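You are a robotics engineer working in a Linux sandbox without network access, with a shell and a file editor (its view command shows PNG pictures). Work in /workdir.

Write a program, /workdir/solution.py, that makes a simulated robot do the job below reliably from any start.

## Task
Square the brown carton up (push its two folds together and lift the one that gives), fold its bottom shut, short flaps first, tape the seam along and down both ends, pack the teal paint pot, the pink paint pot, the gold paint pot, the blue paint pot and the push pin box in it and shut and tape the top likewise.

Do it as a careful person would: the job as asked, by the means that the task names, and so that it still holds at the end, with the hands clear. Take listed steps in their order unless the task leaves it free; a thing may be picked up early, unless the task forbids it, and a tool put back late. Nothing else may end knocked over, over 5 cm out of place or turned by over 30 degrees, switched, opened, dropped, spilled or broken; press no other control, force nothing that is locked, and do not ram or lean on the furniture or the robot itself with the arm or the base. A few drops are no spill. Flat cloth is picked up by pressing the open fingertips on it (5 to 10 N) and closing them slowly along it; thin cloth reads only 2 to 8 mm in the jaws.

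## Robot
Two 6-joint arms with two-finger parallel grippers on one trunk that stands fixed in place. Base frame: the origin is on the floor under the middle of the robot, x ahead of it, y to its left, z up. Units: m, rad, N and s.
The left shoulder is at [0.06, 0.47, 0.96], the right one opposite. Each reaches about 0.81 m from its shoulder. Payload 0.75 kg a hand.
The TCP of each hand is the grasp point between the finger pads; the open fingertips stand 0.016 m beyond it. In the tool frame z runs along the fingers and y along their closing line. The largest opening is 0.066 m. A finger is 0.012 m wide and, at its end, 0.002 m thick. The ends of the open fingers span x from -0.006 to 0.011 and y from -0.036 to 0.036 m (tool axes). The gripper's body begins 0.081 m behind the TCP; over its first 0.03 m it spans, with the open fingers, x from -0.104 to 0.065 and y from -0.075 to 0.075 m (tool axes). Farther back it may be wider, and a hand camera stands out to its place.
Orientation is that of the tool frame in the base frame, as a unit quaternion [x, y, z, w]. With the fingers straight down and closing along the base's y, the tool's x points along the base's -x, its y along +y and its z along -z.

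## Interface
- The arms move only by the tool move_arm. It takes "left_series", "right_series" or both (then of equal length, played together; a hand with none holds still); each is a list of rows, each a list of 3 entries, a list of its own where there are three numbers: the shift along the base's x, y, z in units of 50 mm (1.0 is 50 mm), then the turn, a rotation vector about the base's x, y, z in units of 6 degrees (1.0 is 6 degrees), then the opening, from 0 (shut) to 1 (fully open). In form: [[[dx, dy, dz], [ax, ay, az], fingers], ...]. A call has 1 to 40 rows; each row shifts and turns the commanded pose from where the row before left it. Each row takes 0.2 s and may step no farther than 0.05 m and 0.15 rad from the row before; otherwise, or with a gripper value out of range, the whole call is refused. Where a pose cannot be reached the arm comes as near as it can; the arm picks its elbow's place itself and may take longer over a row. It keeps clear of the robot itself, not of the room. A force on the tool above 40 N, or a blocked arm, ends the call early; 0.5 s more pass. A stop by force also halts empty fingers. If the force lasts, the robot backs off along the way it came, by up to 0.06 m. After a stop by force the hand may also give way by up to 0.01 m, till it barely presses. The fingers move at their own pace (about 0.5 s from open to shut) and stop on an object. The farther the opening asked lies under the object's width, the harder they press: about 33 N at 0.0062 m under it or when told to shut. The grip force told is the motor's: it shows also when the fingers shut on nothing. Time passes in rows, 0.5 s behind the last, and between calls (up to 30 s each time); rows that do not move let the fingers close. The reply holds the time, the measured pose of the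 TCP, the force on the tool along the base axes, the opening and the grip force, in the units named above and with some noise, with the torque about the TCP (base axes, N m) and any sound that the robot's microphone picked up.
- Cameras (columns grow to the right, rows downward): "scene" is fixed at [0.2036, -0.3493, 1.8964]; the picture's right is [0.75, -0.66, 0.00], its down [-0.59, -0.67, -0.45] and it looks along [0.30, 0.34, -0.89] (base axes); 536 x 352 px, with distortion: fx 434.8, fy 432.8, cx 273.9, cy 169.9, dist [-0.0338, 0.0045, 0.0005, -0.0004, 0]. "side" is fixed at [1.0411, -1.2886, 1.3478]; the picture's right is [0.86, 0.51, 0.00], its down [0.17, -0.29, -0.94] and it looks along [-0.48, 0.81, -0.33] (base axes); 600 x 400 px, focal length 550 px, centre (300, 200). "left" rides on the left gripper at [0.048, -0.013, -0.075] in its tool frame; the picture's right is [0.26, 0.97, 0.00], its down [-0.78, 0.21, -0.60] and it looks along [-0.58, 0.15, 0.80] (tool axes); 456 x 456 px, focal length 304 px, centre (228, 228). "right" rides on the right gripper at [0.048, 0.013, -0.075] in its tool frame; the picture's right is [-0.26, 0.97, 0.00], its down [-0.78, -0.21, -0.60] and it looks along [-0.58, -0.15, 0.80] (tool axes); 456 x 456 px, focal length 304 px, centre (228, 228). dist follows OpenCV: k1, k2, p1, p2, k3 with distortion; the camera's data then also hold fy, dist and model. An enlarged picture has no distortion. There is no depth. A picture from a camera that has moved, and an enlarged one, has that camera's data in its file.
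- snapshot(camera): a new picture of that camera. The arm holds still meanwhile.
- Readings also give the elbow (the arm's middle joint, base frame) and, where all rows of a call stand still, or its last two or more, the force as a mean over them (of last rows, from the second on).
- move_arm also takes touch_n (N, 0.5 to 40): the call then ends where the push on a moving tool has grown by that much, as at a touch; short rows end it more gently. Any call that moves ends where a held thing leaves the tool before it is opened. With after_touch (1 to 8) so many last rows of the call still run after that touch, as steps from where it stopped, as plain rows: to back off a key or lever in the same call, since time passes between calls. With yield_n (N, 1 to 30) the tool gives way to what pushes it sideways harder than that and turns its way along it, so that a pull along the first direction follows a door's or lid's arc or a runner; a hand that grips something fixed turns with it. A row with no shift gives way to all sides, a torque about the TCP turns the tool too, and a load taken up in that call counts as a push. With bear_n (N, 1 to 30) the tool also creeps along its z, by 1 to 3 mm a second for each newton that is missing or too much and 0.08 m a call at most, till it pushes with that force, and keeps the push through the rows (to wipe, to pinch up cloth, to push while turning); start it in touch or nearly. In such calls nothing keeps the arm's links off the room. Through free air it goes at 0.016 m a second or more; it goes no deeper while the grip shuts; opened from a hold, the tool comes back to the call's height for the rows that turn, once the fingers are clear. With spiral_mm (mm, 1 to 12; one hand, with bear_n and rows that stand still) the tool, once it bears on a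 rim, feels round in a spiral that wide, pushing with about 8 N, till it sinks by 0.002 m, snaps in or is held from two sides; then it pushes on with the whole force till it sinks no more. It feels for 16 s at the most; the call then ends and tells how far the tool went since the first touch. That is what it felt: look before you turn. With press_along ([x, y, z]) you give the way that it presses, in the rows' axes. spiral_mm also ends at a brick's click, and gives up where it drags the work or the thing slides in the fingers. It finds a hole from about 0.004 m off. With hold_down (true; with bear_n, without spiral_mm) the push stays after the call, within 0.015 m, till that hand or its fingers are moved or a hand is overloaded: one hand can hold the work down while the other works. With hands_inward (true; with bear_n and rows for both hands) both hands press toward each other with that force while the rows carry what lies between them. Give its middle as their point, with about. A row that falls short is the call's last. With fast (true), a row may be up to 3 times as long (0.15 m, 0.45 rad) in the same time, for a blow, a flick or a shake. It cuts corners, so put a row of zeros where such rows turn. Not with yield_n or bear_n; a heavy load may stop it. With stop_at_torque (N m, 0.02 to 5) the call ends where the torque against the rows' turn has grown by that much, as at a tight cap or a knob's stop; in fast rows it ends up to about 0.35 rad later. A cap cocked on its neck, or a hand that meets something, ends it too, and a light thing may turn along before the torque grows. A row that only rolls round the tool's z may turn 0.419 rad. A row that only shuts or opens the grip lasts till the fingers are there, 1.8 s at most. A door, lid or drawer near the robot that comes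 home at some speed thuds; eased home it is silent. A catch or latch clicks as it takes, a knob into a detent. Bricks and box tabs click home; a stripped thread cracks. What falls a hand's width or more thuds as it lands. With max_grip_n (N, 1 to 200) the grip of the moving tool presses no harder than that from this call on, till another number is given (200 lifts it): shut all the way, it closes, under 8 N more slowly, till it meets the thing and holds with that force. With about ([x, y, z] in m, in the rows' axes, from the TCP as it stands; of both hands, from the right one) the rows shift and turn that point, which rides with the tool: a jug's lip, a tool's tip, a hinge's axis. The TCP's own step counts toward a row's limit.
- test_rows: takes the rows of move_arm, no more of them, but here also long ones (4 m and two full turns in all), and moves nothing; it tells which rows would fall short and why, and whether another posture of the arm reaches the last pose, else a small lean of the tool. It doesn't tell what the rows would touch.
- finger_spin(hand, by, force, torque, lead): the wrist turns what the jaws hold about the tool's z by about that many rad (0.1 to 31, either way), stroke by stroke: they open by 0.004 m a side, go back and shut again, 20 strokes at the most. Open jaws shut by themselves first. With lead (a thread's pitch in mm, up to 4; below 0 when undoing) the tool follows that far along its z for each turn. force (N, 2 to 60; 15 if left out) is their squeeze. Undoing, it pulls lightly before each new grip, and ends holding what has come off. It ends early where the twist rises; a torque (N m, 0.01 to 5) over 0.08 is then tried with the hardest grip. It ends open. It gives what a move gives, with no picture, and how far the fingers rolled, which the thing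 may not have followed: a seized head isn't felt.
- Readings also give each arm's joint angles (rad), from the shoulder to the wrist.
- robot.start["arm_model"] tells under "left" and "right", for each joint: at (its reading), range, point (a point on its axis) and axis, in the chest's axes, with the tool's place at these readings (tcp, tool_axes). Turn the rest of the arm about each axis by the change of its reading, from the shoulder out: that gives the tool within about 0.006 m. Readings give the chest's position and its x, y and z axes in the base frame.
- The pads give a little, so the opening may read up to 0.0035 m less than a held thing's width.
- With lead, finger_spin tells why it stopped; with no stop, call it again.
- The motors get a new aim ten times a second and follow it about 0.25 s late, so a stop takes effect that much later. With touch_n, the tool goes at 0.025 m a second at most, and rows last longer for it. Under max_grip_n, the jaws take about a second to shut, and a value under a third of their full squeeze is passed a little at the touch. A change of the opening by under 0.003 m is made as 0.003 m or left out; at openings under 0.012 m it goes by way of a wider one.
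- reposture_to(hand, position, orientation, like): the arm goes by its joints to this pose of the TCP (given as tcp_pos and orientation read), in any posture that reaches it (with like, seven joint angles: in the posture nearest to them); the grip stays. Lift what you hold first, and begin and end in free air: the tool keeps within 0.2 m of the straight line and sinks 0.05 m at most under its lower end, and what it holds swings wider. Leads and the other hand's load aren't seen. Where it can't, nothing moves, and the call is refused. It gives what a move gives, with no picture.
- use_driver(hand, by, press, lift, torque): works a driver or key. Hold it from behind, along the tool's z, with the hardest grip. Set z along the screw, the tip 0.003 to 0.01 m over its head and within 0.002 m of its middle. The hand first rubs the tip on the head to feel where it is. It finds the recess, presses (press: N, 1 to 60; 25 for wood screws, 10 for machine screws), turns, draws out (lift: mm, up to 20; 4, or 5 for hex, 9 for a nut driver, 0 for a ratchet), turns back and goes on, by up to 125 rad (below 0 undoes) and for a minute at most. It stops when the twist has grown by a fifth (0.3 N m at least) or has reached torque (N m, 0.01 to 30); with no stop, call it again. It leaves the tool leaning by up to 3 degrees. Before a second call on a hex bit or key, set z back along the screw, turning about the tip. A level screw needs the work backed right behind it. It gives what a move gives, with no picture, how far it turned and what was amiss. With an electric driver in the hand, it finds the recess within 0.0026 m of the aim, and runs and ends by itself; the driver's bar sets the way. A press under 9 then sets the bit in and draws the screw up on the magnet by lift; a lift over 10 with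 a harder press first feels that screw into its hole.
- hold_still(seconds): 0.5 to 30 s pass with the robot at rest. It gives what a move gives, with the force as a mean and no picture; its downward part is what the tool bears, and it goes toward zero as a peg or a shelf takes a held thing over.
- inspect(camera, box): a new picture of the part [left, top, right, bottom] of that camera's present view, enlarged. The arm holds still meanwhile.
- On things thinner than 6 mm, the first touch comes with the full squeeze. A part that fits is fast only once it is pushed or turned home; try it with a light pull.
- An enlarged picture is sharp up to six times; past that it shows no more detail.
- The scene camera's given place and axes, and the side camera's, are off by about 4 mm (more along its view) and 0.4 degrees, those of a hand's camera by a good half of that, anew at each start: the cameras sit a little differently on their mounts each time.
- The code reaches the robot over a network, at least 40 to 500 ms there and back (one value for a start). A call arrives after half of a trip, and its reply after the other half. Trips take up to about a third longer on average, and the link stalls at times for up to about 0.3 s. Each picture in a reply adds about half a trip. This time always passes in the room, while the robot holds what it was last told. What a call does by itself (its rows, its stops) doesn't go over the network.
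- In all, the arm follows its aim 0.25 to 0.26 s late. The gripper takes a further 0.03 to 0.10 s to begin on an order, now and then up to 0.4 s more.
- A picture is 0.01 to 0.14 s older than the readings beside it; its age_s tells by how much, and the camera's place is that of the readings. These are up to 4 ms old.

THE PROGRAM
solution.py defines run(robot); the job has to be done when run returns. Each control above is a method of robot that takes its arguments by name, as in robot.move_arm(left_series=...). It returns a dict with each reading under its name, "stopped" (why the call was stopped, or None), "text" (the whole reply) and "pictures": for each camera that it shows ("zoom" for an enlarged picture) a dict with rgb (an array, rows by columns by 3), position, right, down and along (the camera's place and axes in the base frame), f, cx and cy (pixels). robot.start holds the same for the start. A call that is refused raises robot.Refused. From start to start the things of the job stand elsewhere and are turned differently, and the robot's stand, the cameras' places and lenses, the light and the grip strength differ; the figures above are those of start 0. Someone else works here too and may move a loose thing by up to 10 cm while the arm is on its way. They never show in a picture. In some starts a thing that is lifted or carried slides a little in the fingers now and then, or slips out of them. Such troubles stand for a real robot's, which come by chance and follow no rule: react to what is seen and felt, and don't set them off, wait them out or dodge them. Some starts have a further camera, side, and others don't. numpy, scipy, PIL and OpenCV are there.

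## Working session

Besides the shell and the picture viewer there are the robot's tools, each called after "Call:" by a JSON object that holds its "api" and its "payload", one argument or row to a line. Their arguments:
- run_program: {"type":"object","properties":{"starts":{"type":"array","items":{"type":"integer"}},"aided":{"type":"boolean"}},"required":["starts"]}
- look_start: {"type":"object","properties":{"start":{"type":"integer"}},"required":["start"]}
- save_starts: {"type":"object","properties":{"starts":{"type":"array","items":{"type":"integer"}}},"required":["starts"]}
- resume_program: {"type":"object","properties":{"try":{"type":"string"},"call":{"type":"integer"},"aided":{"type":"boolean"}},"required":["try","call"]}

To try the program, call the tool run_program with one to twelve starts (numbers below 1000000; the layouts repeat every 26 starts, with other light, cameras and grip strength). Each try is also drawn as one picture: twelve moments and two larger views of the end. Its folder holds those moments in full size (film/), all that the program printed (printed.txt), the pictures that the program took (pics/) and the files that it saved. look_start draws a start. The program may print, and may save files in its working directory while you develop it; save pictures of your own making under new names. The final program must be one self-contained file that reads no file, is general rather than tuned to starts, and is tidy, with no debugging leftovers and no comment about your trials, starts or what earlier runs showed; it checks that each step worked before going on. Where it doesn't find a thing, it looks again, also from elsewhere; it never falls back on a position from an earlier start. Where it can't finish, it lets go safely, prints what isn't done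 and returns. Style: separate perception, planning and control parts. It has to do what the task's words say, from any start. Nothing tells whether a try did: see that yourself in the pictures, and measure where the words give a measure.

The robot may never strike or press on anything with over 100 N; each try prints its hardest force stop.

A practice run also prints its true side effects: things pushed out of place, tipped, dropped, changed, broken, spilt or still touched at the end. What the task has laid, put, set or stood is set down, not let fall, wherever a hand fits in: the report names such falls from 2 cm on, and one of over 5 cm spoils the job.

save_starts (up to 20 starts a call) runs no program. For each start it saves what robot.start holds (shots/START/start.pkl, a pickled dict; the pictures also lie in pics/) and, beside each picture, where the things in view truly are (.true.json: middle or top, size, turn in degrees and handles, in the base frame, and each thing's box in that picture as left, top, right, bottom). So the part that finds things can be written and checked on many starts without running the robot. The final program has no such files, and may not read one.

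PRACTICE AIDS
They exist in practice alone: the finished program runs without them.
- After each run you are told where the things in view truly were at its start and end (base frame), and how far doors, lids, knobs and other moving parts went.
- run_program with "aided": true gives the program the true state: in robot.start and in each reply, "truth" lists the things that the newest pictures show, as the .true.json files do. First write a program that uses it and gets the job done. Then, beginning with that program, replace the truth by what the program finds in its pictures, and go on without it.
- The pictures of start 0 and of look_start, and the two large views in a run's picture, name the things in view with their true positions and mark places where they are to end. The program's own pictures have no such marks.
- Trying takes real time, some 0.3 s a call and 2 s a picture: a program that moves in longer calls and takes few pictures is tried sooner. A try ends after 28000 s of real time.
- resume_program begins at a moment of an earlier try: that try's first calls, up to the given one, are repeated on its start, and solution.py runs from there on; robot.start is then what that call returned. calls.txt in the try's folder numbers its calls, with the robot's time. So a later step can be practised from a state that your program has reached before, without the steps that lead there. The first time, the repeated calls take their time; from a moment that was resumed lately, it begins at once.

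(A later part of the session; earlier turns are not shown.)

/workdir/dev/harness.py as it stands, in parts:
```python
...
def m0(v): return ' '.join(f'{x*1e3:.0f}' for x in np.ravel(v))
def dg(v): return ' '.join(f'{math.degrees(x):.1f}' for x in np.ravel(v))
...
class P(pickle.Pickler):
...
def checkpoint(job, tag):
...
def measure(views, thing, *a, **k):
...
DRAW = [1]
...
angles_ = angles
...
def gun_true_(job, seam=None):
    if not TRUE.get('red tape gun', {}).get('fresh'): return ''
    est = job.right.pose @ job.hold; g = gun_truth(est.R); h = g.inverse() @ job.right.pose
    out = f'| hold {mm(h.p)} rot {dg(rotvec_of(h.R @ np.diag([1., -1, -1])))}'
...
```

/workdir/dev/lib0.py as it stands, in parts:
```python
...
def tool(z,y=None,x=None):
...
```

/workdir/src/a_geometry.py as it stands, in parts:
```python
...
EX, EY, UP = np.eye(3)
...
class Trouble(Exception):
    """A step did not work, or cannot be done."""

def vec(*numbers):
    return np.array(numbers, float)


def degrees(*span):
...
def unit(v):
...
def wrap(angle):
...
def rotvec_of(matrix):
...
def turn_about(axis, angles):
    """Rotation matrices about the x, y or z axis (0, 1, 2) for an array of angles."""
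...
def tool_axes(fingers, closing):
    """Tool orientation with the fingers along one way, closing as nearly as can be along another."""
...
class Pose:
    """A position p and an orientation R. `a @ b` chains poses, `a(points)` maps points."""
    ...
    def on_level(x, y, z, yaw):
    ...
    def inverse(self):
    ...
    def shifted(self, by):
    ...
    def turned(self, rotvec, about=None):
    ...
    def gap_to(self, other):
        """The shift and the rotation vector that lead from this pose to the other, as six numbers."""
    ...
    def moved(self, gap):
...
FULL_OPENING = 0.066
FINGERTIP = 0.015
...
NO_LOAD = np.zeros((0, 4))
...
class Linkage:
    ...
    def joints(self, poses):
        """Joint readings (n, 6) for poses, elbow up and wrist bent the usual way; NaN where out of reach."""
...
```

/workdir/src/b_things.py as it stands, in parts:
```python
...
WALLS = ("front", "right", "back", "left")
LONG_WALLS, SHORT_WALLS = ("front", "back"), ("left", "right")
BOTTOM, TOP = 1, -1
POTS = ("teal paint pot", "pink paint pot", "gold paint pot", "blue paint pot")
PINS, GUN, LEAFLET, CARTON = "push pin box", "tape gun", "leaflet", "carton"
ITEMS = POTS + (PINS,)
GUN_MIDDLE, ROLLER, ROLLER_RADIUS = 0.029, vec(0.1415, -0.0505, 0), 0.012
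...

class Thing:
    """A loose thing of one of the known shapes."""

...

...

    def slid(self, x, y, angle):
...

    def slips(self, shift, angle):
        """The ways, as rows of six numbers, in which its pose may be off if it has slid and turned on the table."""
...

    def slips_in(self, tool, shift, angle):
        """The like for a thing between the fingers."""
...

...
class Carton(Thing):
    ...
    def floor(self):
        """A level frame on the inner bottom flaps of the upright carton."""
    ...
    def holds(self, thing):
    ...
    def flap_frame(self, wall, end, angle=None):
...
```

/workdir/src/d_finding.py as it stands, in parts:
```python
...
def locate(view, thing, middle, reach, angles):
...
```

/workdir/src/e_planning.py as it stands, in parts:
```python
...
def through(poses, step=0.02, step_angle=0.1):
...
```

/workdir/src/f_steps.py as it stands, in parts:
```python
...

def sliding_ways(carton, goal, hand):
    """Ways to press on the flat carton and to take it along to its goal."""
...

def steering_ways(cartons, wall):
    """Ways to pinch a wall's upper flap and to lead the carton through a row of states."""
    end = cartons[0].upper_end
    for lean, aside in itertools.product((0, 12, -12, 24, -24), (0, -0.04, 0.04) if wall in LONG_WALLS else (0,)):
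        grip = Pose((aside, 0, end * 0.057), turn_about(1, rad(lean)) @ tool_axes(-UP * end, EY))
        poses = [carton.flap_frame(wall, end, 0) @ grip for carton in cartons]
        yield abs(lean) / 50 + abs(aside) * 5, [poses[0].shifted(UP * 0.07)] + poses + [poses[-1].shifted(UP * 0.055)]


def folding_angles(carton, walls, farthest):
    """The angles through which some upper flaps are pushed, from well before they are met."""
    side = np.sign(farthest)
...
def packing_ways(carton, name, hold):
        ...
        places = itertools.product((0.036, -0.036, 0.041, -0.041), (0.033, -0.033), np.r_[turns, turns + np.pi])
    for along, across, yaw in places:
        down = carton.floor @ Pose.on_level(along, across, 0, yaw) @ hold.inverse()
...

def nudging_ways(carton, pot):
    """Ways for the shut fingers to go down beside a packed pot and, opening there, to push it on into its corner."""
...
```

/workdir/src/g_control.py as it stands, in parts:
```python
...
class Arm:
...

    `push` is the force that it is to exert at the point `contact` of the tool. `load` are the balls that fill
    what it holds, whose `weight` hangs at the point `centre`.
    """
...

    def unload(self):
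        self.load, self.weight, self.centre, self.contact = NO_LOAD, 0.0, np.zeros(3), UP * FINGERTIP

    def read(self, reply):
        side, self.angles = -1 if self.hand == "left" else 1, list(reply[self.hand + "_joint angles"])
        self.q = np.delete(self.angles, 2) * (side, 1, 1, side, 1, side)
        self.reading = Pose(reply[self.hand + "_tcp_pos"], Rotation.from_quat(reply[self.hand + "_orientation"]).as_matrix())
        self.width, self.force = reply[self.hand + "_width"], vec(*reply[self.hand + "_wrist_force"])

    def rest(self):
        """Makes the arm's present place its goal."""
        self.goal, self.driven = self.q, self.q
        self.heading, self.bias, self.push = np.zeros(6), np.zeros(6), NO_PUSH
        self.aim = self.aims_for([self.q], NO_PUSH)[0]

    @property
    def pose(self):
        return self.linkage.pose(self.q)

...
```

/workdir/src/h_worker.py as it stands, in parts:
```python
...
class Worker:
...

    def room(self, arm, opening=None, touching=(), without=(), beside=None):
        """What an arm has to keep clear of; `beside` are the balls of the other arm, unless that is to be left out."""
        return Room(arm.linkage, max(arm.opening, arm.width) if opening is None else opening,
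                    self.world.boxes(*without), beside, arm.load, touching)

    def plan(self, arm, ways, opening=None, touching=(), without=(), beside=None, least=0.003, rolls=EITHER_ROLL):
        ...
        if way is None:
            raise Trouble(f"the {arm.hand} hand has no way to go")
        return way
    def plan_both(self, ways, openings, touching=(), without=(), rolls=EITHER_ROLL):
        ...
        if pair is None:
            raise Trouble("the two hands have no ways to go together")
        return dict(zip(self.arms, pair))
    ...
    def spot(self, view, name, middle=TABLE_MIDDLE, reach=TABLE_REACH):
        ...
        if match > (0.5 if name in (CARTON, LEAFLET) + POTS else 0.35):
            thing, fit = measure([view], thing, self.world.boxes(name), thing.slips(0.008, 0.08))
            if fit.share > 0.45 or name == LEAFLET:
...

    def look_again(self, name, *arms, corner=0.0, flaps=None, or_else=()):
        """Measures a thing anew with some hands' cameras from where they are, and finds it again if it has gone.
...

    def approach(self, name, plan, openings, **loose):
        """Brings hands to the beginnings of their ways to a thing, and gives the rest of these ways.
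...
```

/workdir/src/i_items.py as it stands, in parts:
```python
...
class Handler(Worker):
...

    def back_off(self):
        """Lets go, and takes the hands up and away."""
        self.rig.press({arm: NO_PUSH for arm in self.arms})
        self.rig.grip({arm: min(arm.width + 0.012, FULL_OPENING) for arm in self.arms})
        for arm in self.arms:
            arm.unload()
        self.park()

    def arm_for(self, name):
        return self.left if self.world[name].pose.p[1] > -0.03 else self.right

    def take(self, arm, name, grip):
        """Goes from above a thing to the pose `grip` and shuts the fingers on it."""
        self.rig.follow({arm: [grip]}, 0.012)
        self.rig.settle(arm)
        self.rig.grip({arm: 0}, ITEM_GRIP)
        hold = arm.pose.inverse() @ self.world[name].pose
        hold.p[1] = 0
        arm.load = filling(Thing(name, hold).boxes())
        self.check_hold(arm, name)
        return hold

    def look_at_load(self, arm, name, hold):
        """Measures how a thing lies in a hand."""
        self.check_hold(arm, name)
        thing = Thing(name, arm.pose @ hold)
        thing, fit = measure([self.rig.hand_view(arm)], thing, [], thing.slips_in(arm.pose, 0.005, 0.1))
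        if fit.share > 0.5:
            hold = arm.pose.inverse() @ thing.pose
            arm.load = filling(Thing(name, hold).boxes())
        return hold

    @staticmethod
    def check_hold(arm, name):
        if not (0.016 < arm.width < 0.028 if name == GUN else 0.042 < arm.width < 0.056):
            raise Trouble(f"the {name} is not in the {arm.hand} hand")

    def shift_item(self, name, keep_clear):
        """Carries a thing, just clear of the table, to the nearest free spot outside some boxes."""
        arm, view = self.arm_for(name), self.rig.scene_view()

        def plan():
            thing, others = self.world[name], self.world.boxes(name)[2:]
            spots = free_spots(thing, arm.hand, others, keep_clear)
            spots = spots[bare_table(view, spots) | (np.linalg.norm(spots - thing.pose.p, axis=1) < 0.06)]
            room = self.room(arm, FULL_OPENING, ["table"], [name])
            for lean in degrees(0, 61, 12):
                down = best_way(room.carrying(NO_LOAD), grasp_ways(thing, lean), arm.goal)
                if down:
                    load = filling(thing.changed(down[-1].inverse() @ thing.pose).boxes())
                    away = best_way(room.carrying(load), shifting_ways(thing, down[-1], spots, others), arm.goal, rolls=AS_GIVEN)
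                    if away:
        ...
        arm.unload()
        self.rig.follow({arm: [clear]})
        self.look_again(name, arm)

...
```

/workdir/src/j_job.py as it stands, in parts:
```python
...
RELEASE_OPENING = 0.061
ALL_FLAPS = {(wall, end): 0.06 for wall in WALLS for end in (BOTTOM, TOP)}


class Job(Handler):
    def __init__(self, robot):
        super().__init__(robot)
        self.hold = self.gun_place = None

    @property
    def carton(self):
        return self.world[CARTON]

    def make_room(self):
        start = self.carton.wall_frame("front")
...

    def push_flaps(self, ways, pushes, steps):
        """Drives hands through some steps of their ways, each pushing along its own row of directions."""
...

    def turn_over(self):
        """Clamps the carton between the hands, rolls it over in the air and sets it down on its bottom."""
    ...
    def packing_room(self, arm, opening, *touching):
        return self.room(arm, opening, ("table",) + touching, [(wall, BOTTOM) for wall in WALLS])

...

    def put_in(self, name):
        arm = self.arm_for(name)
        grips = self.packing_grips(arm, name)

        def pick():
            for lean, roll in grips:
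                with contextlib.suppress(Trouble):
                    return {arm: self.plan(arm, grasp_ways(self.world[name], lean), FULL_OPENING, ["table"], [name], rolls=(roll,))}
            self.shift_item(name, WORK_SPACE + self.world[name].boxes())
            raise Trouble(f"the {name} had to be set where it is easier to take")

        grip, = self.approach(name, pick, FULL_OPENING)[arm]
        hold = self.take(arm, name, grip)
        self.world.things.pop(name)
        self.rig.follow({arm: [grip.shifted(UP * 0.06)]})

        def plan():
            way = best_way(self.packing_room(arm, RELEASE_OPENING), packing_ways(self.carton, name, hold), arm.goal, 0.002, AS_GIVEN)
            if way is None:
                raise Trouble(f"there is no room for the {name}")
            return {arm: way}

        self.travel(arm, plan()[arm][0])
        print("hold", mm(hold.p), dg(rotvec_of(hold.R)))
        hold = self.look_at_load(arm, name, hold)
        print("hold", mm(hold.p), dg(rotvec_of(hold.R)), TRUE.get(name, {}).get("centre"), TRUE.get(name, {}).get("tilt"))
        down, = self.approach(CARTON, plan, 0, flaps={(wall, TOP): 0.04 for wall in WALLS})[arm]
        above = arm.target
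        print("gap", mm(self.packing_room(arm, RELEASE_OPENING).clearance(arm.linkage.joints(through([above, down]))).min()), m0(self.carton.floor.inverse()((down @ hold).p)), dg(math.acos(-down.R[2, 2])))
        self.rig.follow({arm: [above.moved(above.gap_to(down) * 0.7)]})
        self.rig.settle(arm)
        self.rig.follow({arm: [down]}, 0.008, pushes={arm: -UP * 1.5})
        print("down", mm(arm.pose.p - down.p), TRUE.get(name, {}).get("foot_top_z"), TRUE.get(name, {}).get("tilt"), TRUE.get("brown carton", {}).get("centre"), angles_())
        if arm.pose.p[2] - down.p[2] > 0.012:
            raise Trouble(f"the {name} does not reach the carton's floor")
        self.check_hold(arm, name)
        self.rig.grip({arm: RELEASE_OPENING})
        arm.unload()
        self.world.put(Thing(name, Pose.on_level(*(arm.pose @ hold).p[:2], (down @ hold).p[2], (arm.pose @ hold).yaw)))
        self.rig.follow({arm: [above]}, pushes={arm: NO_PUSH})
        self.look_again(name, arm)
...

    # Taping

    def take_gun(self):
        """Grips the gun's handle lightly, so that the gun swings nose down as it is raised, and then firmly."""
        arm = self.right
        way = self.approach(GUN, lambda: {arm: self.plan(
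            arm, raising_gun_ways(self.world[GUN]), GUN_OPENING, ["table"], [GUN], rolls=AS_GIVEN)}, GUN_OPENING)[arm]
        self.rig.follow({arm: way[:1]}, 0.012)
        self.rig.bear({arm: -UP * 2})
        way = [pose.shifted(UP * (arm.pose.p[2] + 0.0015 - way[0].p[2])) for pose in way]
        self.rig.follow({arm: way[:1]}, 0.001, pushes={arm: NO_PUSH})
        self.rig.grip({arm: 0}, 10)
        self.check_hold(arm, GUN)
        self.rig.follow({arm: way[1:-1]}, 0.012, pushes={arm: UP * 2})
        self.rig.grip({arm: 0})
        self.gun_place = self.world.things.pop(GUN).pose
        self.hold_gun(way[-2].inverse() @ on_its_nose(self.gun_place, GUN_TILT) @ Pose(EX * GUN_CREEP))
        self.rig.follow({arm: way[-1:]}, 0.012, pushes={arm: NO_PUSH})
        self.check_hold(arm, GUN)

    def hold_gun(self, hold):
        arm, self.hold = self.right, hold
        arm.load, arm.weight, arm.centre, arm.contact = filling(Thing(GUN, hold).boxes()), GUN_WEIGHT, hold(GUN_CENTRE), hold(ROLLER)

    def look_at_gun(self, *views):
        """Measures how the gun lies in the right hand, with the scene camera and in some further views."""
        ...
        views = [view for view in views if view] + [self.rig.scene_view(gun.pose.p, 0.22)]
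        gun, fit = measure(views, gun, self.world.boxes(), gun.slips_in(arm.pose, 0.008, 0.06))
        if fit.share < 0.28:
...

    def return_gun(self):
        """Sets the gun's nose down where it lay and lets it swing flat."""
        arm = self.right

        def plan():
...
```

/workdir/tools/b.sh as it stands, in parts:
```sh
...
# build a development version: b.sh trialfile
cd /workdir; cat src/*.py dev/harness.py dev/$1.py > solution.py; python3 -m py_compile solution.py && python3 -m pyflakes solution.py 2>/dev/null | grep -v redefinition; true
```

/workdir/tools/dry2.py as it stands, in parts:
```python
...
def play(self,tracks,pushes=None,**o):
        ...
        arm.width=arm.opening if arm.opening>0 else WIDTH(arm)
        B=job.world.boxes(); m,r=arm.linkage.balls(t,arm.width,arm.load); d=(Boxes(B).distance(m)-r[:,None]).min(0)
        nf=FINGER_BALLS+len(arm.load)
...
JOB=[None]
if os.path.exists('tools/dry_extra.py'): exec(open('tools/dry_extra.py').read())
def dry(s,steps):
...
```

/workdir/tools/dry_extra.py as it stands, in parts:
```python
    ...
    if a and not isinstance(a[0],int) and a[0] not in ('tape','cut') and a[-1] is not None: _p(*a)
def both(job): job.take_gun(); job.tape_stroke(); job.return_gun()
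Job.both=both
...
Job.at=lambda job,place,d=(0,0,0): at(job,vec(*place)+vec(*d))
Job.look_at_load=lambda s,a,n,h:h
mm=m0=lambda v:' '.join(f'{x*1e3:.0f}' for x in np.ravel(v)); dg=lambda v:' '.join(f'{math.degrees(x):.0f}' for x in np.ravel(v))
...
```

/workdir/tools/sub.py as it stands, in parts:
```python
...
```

View /workdir/runs/110_start4/film.png

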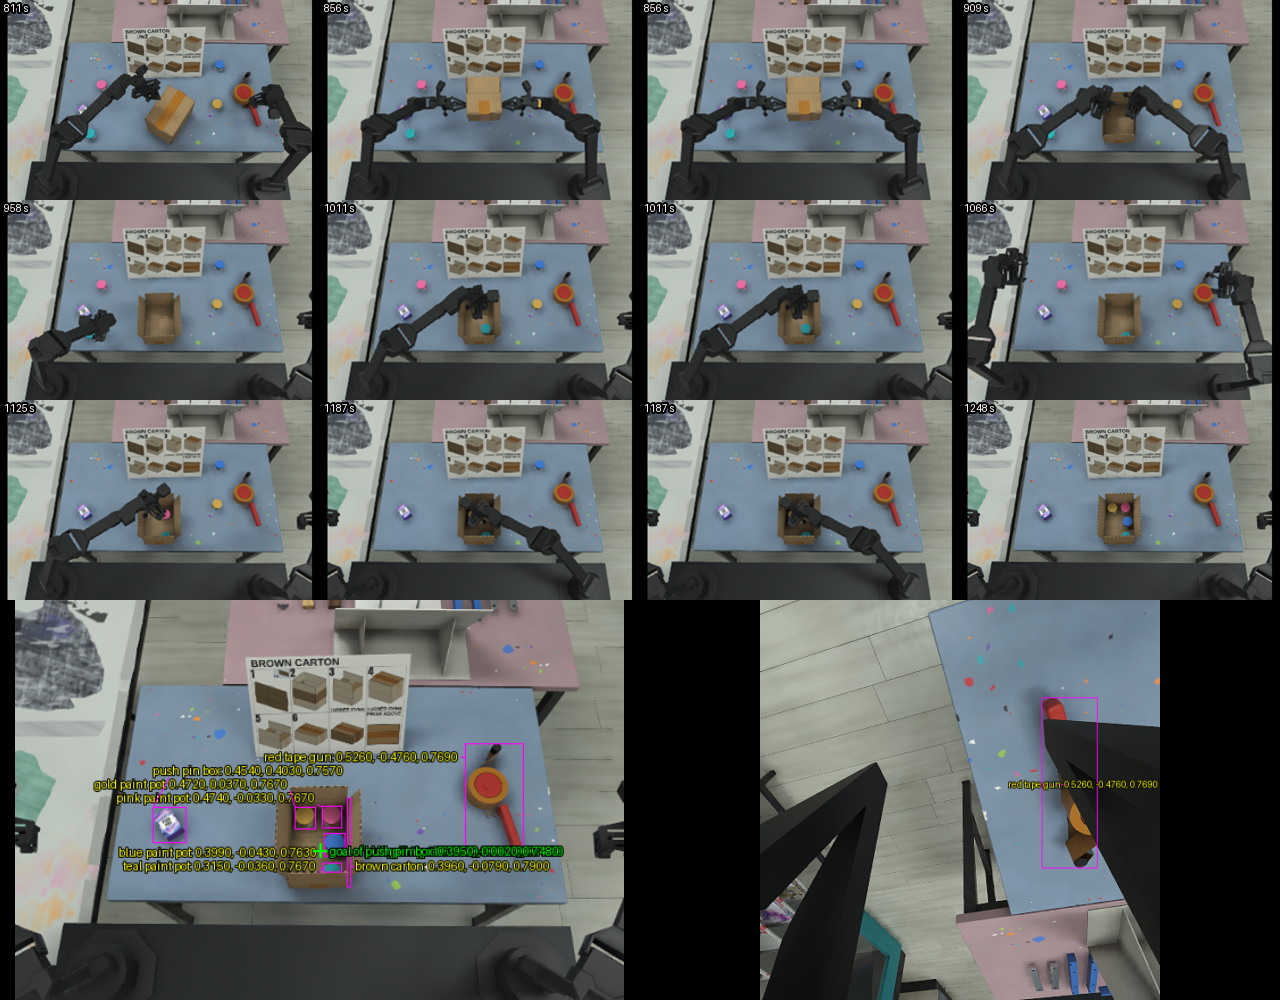

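```bash
cd /workdir; cp -r src old/src_110; PYTHONPATH=tools python3 - <<'EOF'
from sub import *
# ---- arm holds things
sub('g','''    `push` is the force that it is to exert at the point `contact` of the tool. `load` are the balls that fill
    what it holds, whose `weight` hangs at the point `centre`.''','''    `push` is the force that it is to exert at the point `contact` of the tool. `held` names what it holds and `hold`
    is that thing's pose in the tool frame; the balls `load` fill it, and its `weight` hangs at the point `centre`.''')
cut('g','    def unload(self):','    def read(','''    def unload(self):
        self.held, self.hold, self.load = None, None, NO_LOAD
        self.weight, self.centre, self.contact = 0.0, np.zeros(3), UP * FINGERTIP

    def take_up(self, name, hold):
        self.held, self.hold, self.load = name, hold, filling(Thing(name, hold).boxes())
        if name == GUN:
            self.weight, self.centre, self.contact = GUN_WEIGHT, hold(GUN_CENTRE), hold(ROLLER)

    def has_hold(self):
        """Whether the opening fits the thing that should be in the fingers."""
        return 0.016 < self.width < 0.028 if self.held == GUN else 0.042 < self.width < 0.056

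    def check_hold(self):
        if not self.has_hold():
            raise Trouble(f"the {self.held} is not in the {self.hand} hand")

''')
sub('h','''    def room(self, arm, opening=None''','''    def around(self, *without):
        """The boxes of all that stands about, which leaves out what the hands hold."""
        return self.world.boxes(*without, *(arm.held for arm in self.arms))

    def room(self, arm, opening=None''')
sub('h','self.world.boxes(*without), beside','self.around(*without), beside')
sub('h','measure([view], thing, self.world.boxes(name)','measure([view], thing, self.around(name)')
cut('h','    def look_again(','    def approach(','''    def recognise(self, views, guesses, reach, corner=0.0, flaps=None):
        """Fits a thing to views, as the best of some guesses, else sought within a reach of them. Gives whether it was found."""
        name = guesses[0].name
        for seeking in (False, True):
            if seeking:
                turns = degrees(-40, 41, 10) if name not in POTS else (0,)
                guesses = [max((locate(view, guess, guess.pose.p[:2], (reach, reach), turns) for view in views), key=lambda found: found[1])[0]
                           for guess in guesses]
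            fits = [measure(views, guess, self.around(name), guess.slips(0.008, 0.08), corner, flaps) for guess in guesses]
            thing, fit = max(fits, key=lambda found: found[1].share)
            if fit.share > (0.6 if name == CARTON else 0.5) and fit.seen > 12:
                self.world.put(thing)
                return True
        return False

    def look_again(self, name, *arms, corner=0.0, flaps=None, or_else=()):
        """Measures a thing anew with some hands' cameras from where they are, and finds it again if it has gone.

        `corner` and `flaps` tell how far these may have changed on the carton; `or_else` are other states it may be in.
        """
        guesses, views = [self.world[name], *or_else], [self.rig.hand_view(arm) for arm in arms]
        place = guesses[0].pose.p
        if name == CARTON or not arms:
            views.append(self.rig.scene_view(place, 0.3))
        if self.recognise(views, guesses, 0.14, corner, flaps):
            return self.world[name]
        self.park()
        if not self.recognise([self.rig.scene_view(place, 0.4)], guesses, 0.14, corner, flaps):
            if name == CARTON:
                raise Trouble("the carton is not as it should be")
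            self.search(name)
        return self.world[name]

    def look_inside(self, arm, name):
        """Measures a thing in the carton from straight above."""
        for seed in range(3):
            view = self.glance(arm, self.carton.floor.p, 0.3 + 0.03 * seed, 0.08, seed=seed)
            if view is not None and self.recognise([view], [self.world[name]], 0.1):
                return
        raise Trouble(f"the {name} cannot be seen in the carton")

''')
sub('h','''    def around(self''','''    @property
    def carton(self):
        return self.world[CARTON]

    def around(self''')

cut('i','    def back_off(self):','    def arm_for(','''    def back_off(self):
        """Sets down what is held, lets go of all else and takes the hands away."""
        self.rig.press({arm: NO_PUSH for arm in self.arms})
        lost = [arm.held for arm in self.arms if arm.held and not arm.has_hold()]
        for arm in self.arms:
            if arm.held in lost:
                arm.unload()
            if not arm.held:
                self.rig.grip({arm: min(arm.width + 0.012, FULL_OPENING)})
                with contextlib.suppress(Trouble):
                    self.rig.follow({arm: [backed(arm.target, 0.05)]})
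        for arm in self.arms:
            if arm.held:
                self.put_back(arm)
        self.park()
        for name in lost:
            self.look_again(name)

''')
cut('i','    def take(self','    def shift_item(','''    def take(self, arm, name, grip):
        """Goes from above a thing to the pose `grip` and shuts the fingers on it."""
        self.rig.follow({arm: [grip]}, 0.012)
        self.rig.settle(arm)
        self.rig.grip({arm: 0}, ITEM_GRIP)
        hold = arm.pose.inverse() @ self.world[name].pose
        arm.take_up(name, hold.shifted(-EY * hold.p[1]))
        arm.check_hold()

    def look_at_load(self, arm):
        """Measures how a thing lies in a hand."""
        arm.check_hold()
        thing = Thing(arm.held, arm.pose @ arm.hold)
        thing, fit = measure([self.rig.hand_view(arm)], thing, [], thing.slips_in(arm.pose, 0.005, 0.1))
        if fit.share > 0.5:
            arm.take_up(arm.held, arm.pose.inverse() @ thing.pose)

    def release(self, arm, opening, height):
        """Opens the fingers, and notes that what they held now stands at a height."""
        arm.check_hold()
        pose = arm.pose @ arm.hold
        self.world.put(Thing(arm.held, Pose.on_level(*pose.p[:2], height, pose.yaw)))
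        self.rig.grip({arm: opening})
        arm.unload()

    def spots_for(self, arm, name, view, keep_clear):
        """Free spots for a thing, nearest to its last place on the table first."""
        thing = self.world[name]
        spots = free_spots(thing, arm.hand, self.around(name)[2:], keep_clear)
        return spots[bare_table(view, spots) | (np.linalg.norm(spots - thing.pose.p, axis=1) < 0.06)]

    def put_back(self, arm):
        """Sets what a hand holds down on the table."""
        spots = self.spots_for(arm, arm.held, self.rig.scene_view(), WORK_SPACE)
        above, down, clear = self.plan(arm, setting_ways(spots[:12], arm.hold), FULL_OPENING, ["table"], rolls=AS_GIVEN)
        self.travel(arm, above)
        self.rig.follow({arm: [down]}, 0.008, pushes={arm: -UP * 1.5})
        self.release(arm, FULL_OPENING, self.world.table)
        self.rig.follow({arm: [clear]}, pushes={arm: NO_PUSH})

''')
cut('i','''            thing, others = self.world[name], self.world.boxes(name)[2:]''','''            room = self.room(''','''            thing, others, spots = self.world[name], self.around(name)[2:], self.spots_for(arm, name, view, keep_clear)
''')
cut('i','        hold = self.take(arm, name, grip)','        self.rig.follow({arm: [clear]})\n        self.look_again','''        self.take(arm, name, grip)
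        self.rig.follow({arm: [lifted, over, end]})
        self.release(arm, FULL_OPENING, self.world.table)
''')
sub('f','''def sliding_ways(''','''def setting_ways(spots, hold):
    """Ways to set a held thing down on one of some spots."""
    for (rank, spot), yaw in itertools.product(enumerate(spots), degrees(0, 360, 30)):
        down = Pose.on_level(*spot, yaw) @ hold.inverse()
        yield rank / 12, [down.shifted(UP * 0.06), down, backed(down, 0.06)]


def sliding_ways(''')
cut('f','def steering_ways(','def folding_angles(','''def steering_ways(cartons, wall):
    """Ways to pinch a wall's upper flap, to hold it upright and to lead the carton through a row of states."""
    end = cartons[0].upper_end
    for lean, aside in itertools.product((0, 12, -12, 24, -24), (0, -0.04, 0.04) if wall in LONG_WALLS else (0,)):
        grip = Pose((aside, 0, end * 0.057), turn_about(1, rad(lean)) @ tool_axes(-UP * end, EY))
        poses = [carton.flap_frame(wall, end, 0) @ grip for carton in cartons]
        pinch = Pose(cartons[0].flap_frame(wall, end)((aside, 0, end * 0.063)) - UP * 0.006, poses[0].R)
        yield abs(lean) / 50 + abs(aside) * 5, [pinch.shifted(UP * 0.07), pinch] + poses + [poses[-1].shifted(UP * 0.055)]


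''')
cut('f','''    for along, across, yaw in places:''','def nudging_ways','''    for (along, across, yaw), tilt in itertools.product(places, (0, 6, -6)):
        foot = carton.floor @ Pose.on_level(along, across, 0.025 * math.sin(rad(abs(tilt))), yaw)
        down = foot @ hold.inverse()
        down = down.turned(down.R[:, 1] * rad(tilt), foot.p)
        for above in entries(down):
            yield abs(tilt) / 6, [above, down]


''')
sub('j','''        self.hold = self.gun_place = None

    @property
    def carton(self):
        return self.world[CARTON]
''','''        self.gun_place = None
''')
cut('j','    def put_in(self, name):','    # Taping','''    def put_in(self, name):
        arm = self.arm_for(name)
        self.park(self.rig.other(arm))
        grips = self.packing_grips(arm, name)

        def pick():
            for lean, roll in grips:
                with contextlib.suppress(NoWay):
                    return {arm: self.plan(arm, grasp_ways(self.world[name], lean), FULL_OPENING, ["table"], [name], rolls=(roll,))}
            raise NoWay(f"the {name} cannot be taken as it has to be")

        def lower():
            return {arm: self.plan(arm, packing_ways(self.carton, name, arm.hold), RELEASE_OPENING, ["table"], BOTTOM_FLAPS, least=0.001, rolls=AS_GIVEN)}

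        try:
            grip, = self.approach(name, pick, FULL_OPENING)[arm]
        except NoWay:
            return self.shift_item(name, WORK_SPACE + self.world[name].boxes())
        self.take(arm, name, grip)
        self.rig.follow({arm: [grip.shifted(UP * 0.06)]})
        arm.check_hold()
        self.travel(arm, lower()[arm][0])
        self.look_at_load(arm)
        print("hold", mm(arm.hold.p), dg(rotvec_of(arm.hold.R)), TRUE.get(name, {}).get("centre"), TRUE.get(name, {}).get("tilt"))
        down, = self.approach(CARTON, lower, 0, flaps={(wall, TOP): 0.04 for wall in WALLS})[arm]
        above = arm.target
        print("gap", mm(self.packing_room(arm, RELEASE_OPENING).clearance(arm.linkage.joints(through([above, down]))).min()), m0(self.carton.floor.inverse()((down @ arm.hold).p)), dg(math.acos(-down.R[2, 2])))
        try:
            self.rig.follow({arm: [above.moved(above.gap_to(down) * 0.7)]})
            self.rig.settle(arm)
            self.rig.follow({arm: [down]}, 0.008, pushes={arm: -UP * 1.5})
            print("down", mm(arm.pose.p - down.p), TRUE.get(name, {}).get("foot_top_z"), TRUE.get(name, {}).get("tilt"), TRUE.get("brown carton", {}).get("centre"), angles_())
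            if arm.pose.p[2] - down.p[2] > 0.012:
                raise Trouble(f"the {name} does not reach the carton's floor")
            self.release(arm, RELEASE_OPENING, self.carton.floor.p[2])
        finally:
            self.rig.follow({arm: [above]}, pushes={arm: NO_PUSH})
        self.look_inside(arm, name)

    def nudge(self, name):
        pot = self.world[name]
        arm = self.left if pot.pose.p[1] < self.carton.pose.p[1] else self.right
        self.park(self.rig.other(arm))
        start, end, above = self.approach(CARTON, lambda: {arm: self.plan(
            arm, nudging_ways(self.carton, self.world[name]), 0, ["table", name], BOTTOM_FLAPS, least=0)}, 0)[arm]
        try:
            self.rig.follow({arm: [start]})
            self.rig.settle(arm)
            self.rig.grip({arm: FULL_OPENING})
            self.rig.follow({arm: [end]}, 0.005, pushes={arm: unit(end.p - start.p)})
        finally:
            arm.opening = 0.04
            self.rig.follow({arm: [start, above]}, pushes={arm: NO_PUSH})
        along = self.carton.floor.inverse()(self.world[name].pose.p)[0]
        self.world.put(self.world[name].slid(*self.carton.floor.R[:2, 0] * (math.copysign(POT_CORNER, along) - along), 0))
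        self.look_inside(arm, name)

    def open_wide(self):
        """Sees to it that the carton stands at its place for packing, with its long flaps bent outward."""
        self.bring_to(PACK_PLACE, 0.03)
        self.persist("bending the long flaps outward", lambda: max(self.upper_flaps(LONG_WALLS)) < rad(-14),
                     lambda: self.fold_pair(LONG_WALLS, rad(-47)))

    def pack(self):
        def put_in():
            self.open_wide()
            self.put_in(name)

        for name in ITEMS:
            self.persist(f"packing the {name}", lambda: self.carton.holds(self.world[name]), put_in, 5)
            self.world.packed.add(name)
            if name in POTS:
                self.persist(f"pushing the {name} into its corner", lambda: abs(self.carton.floor.inverse()(
                    self.world[name].pose.p)[0]) > POT_CORNER - 0.009, lambda: self.nudge(name))

''')
sub('j','''[(wall, BOTTOM) for wall in WALLS])''','BOTTOM_FLAPS)')
sub('j','''for end in (BOTTOM, TOP)}
''','''for end in (BOTTOM, TOP)}
BOTTOM_FLAPS = [(wall, BOTTOM) for wall in WALLS]
''')
sub('a','''def vec(''','''class NoWay(Trouble):
    """No way was found for a hand."""


def vec(''')
sub('h','raise Trouble(f"the {arm.hand} hand has no way to go")','raise NoWay(f"the {arm.hand} hand has no way to go")')
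sub('h','raise Trouble("the two hands have no ways','raise NoWay("the two hands have no ways')
sub('j','''    def push_flaps(self''','''    def bring_to(self, place, within=0.015):
        """Carries the carton by its upper long flaps to a place (x, y, yaw), unless it is there."""
        def there():
            pose = self.carton.pose
            return np.linalg.norm(pose.p[:2] - place[:2]) < within and abs(wrap(2 * (pose.yaw - place[2]))) / 2 < within * 5

        self.persist("moving the carton", there, lambda: self.steer(LONG_WALLS, place))

    def square_up(self):
        """Opens the flat carton out, stands it up and bends it past square, so that it keeps its shape."""
        self.make_room()
        self.open_out()
        self.stand_up()
        self.persist("bending the carton square", lambda: abs(self.carton.corner - np.pi / 2) < rad(8),
                     lambda: self.steer(SHORT_WALLS, FOLD_PLACE, np.radians((151 if self.carton.corner < np.pi / 2 else 70, 90))))

    # Folding

    def upper_flaps(self, walls):
        return [self.carton.flaps[wall, self.carton.upper_end] for wall in walls]

    def push_flaps(self''')
sub('j','''    def turn_over(self):''','''    def fold_shut(self):
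        """Folds the upper flaps, the short ones first. Over the packed things these cannot be bent as far."""
        def short_flaps():
            self.bring_to(FOLD_PLACE)
            self.fold_pair(SHORT_WALLS, rad(128 if self.world.packed else 142))

        def long_flaps():
            self.bring_to(WORK_PLACE)
            self.fold_long_flaps()

        self.persist("folding the short flaps", lambda: min(self.upper_flaps(SHORT_WALLS)) > rad(66), short_flaps)
        self.persist("folding the long flaps", lambda: min(self.upper_flaps(LONG_WALLS)) > rad(38), long_flaps)

    def turn_over(self):''')
# ---- gun uses arm.hold
s=open('src/j_job.py').read()
i=s.index('    # Taping'); head,tail=s[:i],s[i:]
tail=tail.replace('''    def hold_gun(self, hold):
        arm, self.hold = self.right, hold
        arm.load, arm.weight, arm.centre, arm.contact = filling(Thing(GUN, hold).boxes()), GUN_WEIGHT, hold(GUN_CENTRE), hold(ROLLER)

''','').replace('self.check_hold(arm, GUN)','arm.check_hold()').replace('self.hold_gun(','self.right.take_up(GUN, ').replace('self.hold','self.right.hold').replace('self.world.boxes()','self.around()')
open('src/j_job.py','w').write(head+tail)
cut('j','    def take_gun(self):','    def look_at_gun','''    def take_gun(self):
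        """Grips the gun's handle lightly, so that the gun swings nose down as it is raised, and then firmly."""
        arm, last_seen = self.right, self.world[GUN].pose
        way = self.approach(GUN, lambda: {arm: self.plan(
            arm, raising_gun_ways(self.world[GUN]), GUN_OPENING, ["table"], [GUN], rolls=AS_GIVEN)}, GUN_OPENING)[arm]
        lying = self.world[GUN].pose
        if self.gun_place is None or np.linalg.norm(lying.p - last_seen.p) > 0.025:
            self.gun_place = lying
        self.rig.follow({arm: way[:1]}, 0.012)
        self.rig.bear({arm: -UP * 2})
        way = [pose.shifted(UP * (arm.pose.p[2] + 0.0015 - way[0].p[2])) for pose in way]
        self.rig.follow({arm: way[:1]}, 0.001, pushes={arm: NO_PUSH})
        self.rig.grip({arm: 0}, 10)
        if not fits_in(GUN, arm.width):
            raise Trouble("the fingers did not shut on the gun's handle")
        self.rig.follow({arm: way[1:-1]}, 0.012, pushes={arm: UP * 2})
        self.rig.grip({arm: 0})
        arm.take_up(GUN, way[-2].inverse() @ on_its_nose(lying, GUN_TILT) @ Pose(EX * GUN_CREEP))
        self.rig.follow({arm: way[-1:]}, 0.012, pushes={arm: NO_PUSH})
        arm.check_hold()

''')
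sub('j','''    def return_gun(self):
        """Sets the gun's nose down where it lay and lets it swing flat."""
        arm = self.right
''','''    def put_back(self, arm):
        """Sets the gun's nose down where it lay and lets it swing flat."""
        if arm.held != GUN:
            return super().put_back(arm)
''')
cut('g','    def has_hold(self):','    def check_hold','')
sub('g','if not self.has_hold():','if not fits_in(self.held, self.width):')
sub('i','not arm.has_hold()','not fits_in(arm.held, arm.width)')
sub('b','''class Thing:''','''def fits_in(name, opening):
    """Whether a gripper's opening is that at which it holds a thing."""
    return 0.016 < opening < 0.028 if name == GUN else 0.042 < opening < 0.056


class Thing:''')
sub('/workdir/dev/harness.py','job.right.pose @ job.hold;','job.right.pose @ job.right.hold;')
s=open('dev/harness.py').read().replace('job.hold','job.right.hold'); open('dev/harness.py','w').write(s)
s=open('tools/dry_extra.py').read().replace("job.return_gun()","job.put_back(job.right)").replace("Job.look_at_load=lambda s,a,n,h:h","Job.look_at_load=lambda s,a:None\nWorker.recognise=lambda s,*a,**k:True\nRig.hand_view=lambda s,a:1"); open('tools/dry_extra.py','w').write(s)
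s=open('tools/dry2.py').read().replace("B=job.world.boxes()","B=job.around()"); open('tools/dry2.py','w').write(s)
EOF
grep -n "right.hold\|take_up" src/j_job.py | cut -c1-140; OMP_NUM_THREADS=1 python3 tools/dry2.py 4 _make_room '_upright(PACK_PLACE)' pack fold_shut both
```

```text
182:        """The left hand rolls one long flap over while the right holds the short ones down; then both are pressed shut."""
361:        arm.take_up(GUN, way[-2].inverse() @ on_its_nose(lying, GUN_TILT) @ Pose(EX * GUN_CREEP))
369:        gun = Thing(GUN, arm.pose @ self.right.hold)
374:        self.right.take_up(GUN, arm.pose.inverse() @ gun.pose)
382:            way = best_way(self.room(arm, touching=["table"]).carrying(NO_LOAD), lowering_gun_ways(self.gun_place, self.right.hold), arm
405:        q = self.right.linkage.joints([seam.gun_at(place) @ self.right.hold.inverse() for place in places])
424:                self.right.take_up(GUN, self.right.hold.shifted(outward @ arm.pose.R * ((middle - roller) @ outward)))
430:            self.rig.follow({arm: [seam.gun_at(ahead) @ self.right.hold.inverse()]}, 0.008, pushes={arm: onward * pull - outward * press
439:        self.travel(right, seam.gun_at(Seam.START, 0.045).shifted(UP * 0.02) @ self.right.hold.inverse())
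440:        self.look_at_gun(self.glance(left, right.pose(self.right.hold((0.07, 0, 0))), 0.3, 0.15, leaning(seam.frame.R[:, 0], rad(65))))
442:        hanging = self.right.hold
450:        self.rig.follow({right: [seam.gun_at(Seam.START, 0.012) @ self.right.hold.inverse()]}, 0.01)
454:        self.rig.follow({right: [seam.gun_at(Seam.START) @ self.right.hold.inverse()]}, 0.002, pushes={right: -seam.frame.R[:, 0] * ROLL
467:        self.right.take_up(GUN, hanging)
471:            self.rig.follow({right: [seam.gun_at(Seam.END + 0.002 * k, 0, pitch) @ self.right.hold.inverse()]}, 0.008,
477:        away = seam.gun_at(Seam.END, 0.03, pitch) @ self.right.hold.inverse()
gap 13 -36 -33 0 32
gap 13 36 -33 0 32
gap 5 36 33 0 26
gap 6 -36 33 0 26
gap 7 0 -24 0 20
 4 | pack 19s calls 115 ml 0.11 mr 0.06 l:teal 3 r:teal 11 r:gold 3 | fold_shut 5s calls 74 ml 0.16 mr 0.23 l:deck 10 | both 1s calls 66 mr 0.01 ml 0.11 r:teal 8 r:blue 9
```

```bash
cd /workdir; cat > dev/t6.py <<'EOF'
RESUME=('109_start4','splayed')
def trial(job):
    DRAW[0]=1; job.world.packed=set(); job.gun_place=None
    for a in job.arms: a.unload()
    job.pack(); checkpoint(job,'packed')
    job.fold_shut(); checkpoint(job,'folded')
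    job.take_gun(); job.tape_stroke(); checkpoint(job,'taped')
    job.put_back(job.right); checkpoint(job,'returned')
    seam=Seam(job.carton); views=[]
    for arm,s in ((job.left,-1),(job.right,1)):
        views.append(job.glance(arm,seam.frame((s*0.08,0,-0.01)),0.3,0.12,leaning(-s*seam.frame.R[:,0],rad(42))))
        job.park(arm)
    views.append(job.rig.scene_view(job.carton.pose.p,0.2))
    with open('tapeviews.pkl','wb') as f: P(f).dump((views,job.carton))
EOF
tools/b.sh t6
```

```text
(no output)
```

Call:
{"api": "resume_program", "payload": {
  "try": "109_start4",
  "call": 410,
  "aided": true
}}

```text
start 4: the program ran to its end; ended at 1814 s after 400 calls; force stops 0; side effects: none; picture: runs/111_start4/film.png
truly, at the start (base frame, m): brown carton middle [0.463, 0.092, 0.742], turned -93.0 degrees; teal paint pot middle [0.59, 0.215, 0.76], turned -79.0 degrees; brown carton inside top [0.421, 0.095, 0.818], turned -93.0 degrees; pink paint pot middle [0.61, 0.322, 0.76], turned -102.0 degrees; gold paint pot middle [0.499, -0.312, 0.76], turned -84.0 degrees; blue paint pot middle [0.743, -0.344, 0.76], turned -105.0 degrees; push pin box middle [0.463, 0.29, 0.757], turned -90.0 degrees; brown carton left bottom flap middle [0.382, 0.127, 0.748], turned to 0.0 degrees (shut 90.0, open 0.0); brown carton back bottom flap middle [0.369, -0.053, 0.751], turned to 0.0 degrees (shut 90.0, open 0.0); brown carton front bottom flap middle [0.377, 0.097, 0.742], turned to 0.0 degrees (shut 90.0, open 0.0); brown carton left wall middle [0.464, 0.123, 0.748], turned to 2.0 degrees (shut 90.0, open 0.0); brown carton back wall middle [0.455, -0.057, 0.751], turned to 178.0 degrees (shut 90.0, open 0.0); brown carton left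 top flap middle [0.547, 0.118, 0.748], turned to 0.0 degrees (shut 90.0, open 0.0); brown carton front top flap middle [0.549, 0.088, 0.742], turned to 0.0 degrees (shut 90.0, open 0.0); brown carton back top flap middle [0.542, -0.062, 0.751], turned to 0.0 degrees (shut 90.0, open 0.0)
truly, at the end (base frame, m): brown carton middle [0.37, -0.116, 0.79], turned 145.0 degrees; teal paint pot middle [0.329, -0.035, 0.767], turned 37.0 degrees; pink paint pot middle [0.459, -0.126, 0.767], turned 150.0 degrees; blue paint pot middle [0.367, 0.023, 0.767], turned -25.0 degrees; push pin box middle [0.406, -0.058, 0.764], turned 13.0 degrees; red tape gun middle [0.531, -0.475, 0.769], turned 16.0 degrees
truly, parts that move: brown carton left bottom flap turns from 90 (shut) to 0 (open) degrees: 0 at the start, 0 to 89.7 on the way, 89.7 at the end; brown carton back bottom flap turns from 90 (shut) to 0 (open) degrees: 0 at the start, 0 to 90.1 on the way, 90 at the end; brown carton front bottom flap turns from 90 (shut) to 0 (open) degrees: 0 at the start, 0 to 90.1 on the way, 90 at the end; brown carton left wall turns from 90 (shut) to 0 (open) degrees: 2 at the start, 2 to 88.6 on the way, 88.6 at the end; brown carton back wall turns from 90 (shut) to 0 (open) degrees: 178 at the start, 91.3 to 178 on the way, 91.4 at the end; brown carton left top flap turns from 90 (shut) to 0 (open) degrees: 0 at the start, -0.9 to 130.1 on the way, 90 at the end; brown carton front top flap turns from 90 (shut) to 0 (open) degrees: 0 at the start, -18.4 to 90.3 on the way, 90.2 at the end; brown carton back top flap turns from 90 (shut) to 0 (open) degrees: 0 at the start, -18.3 to 90.3 on the way, 90.3 at the end
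```

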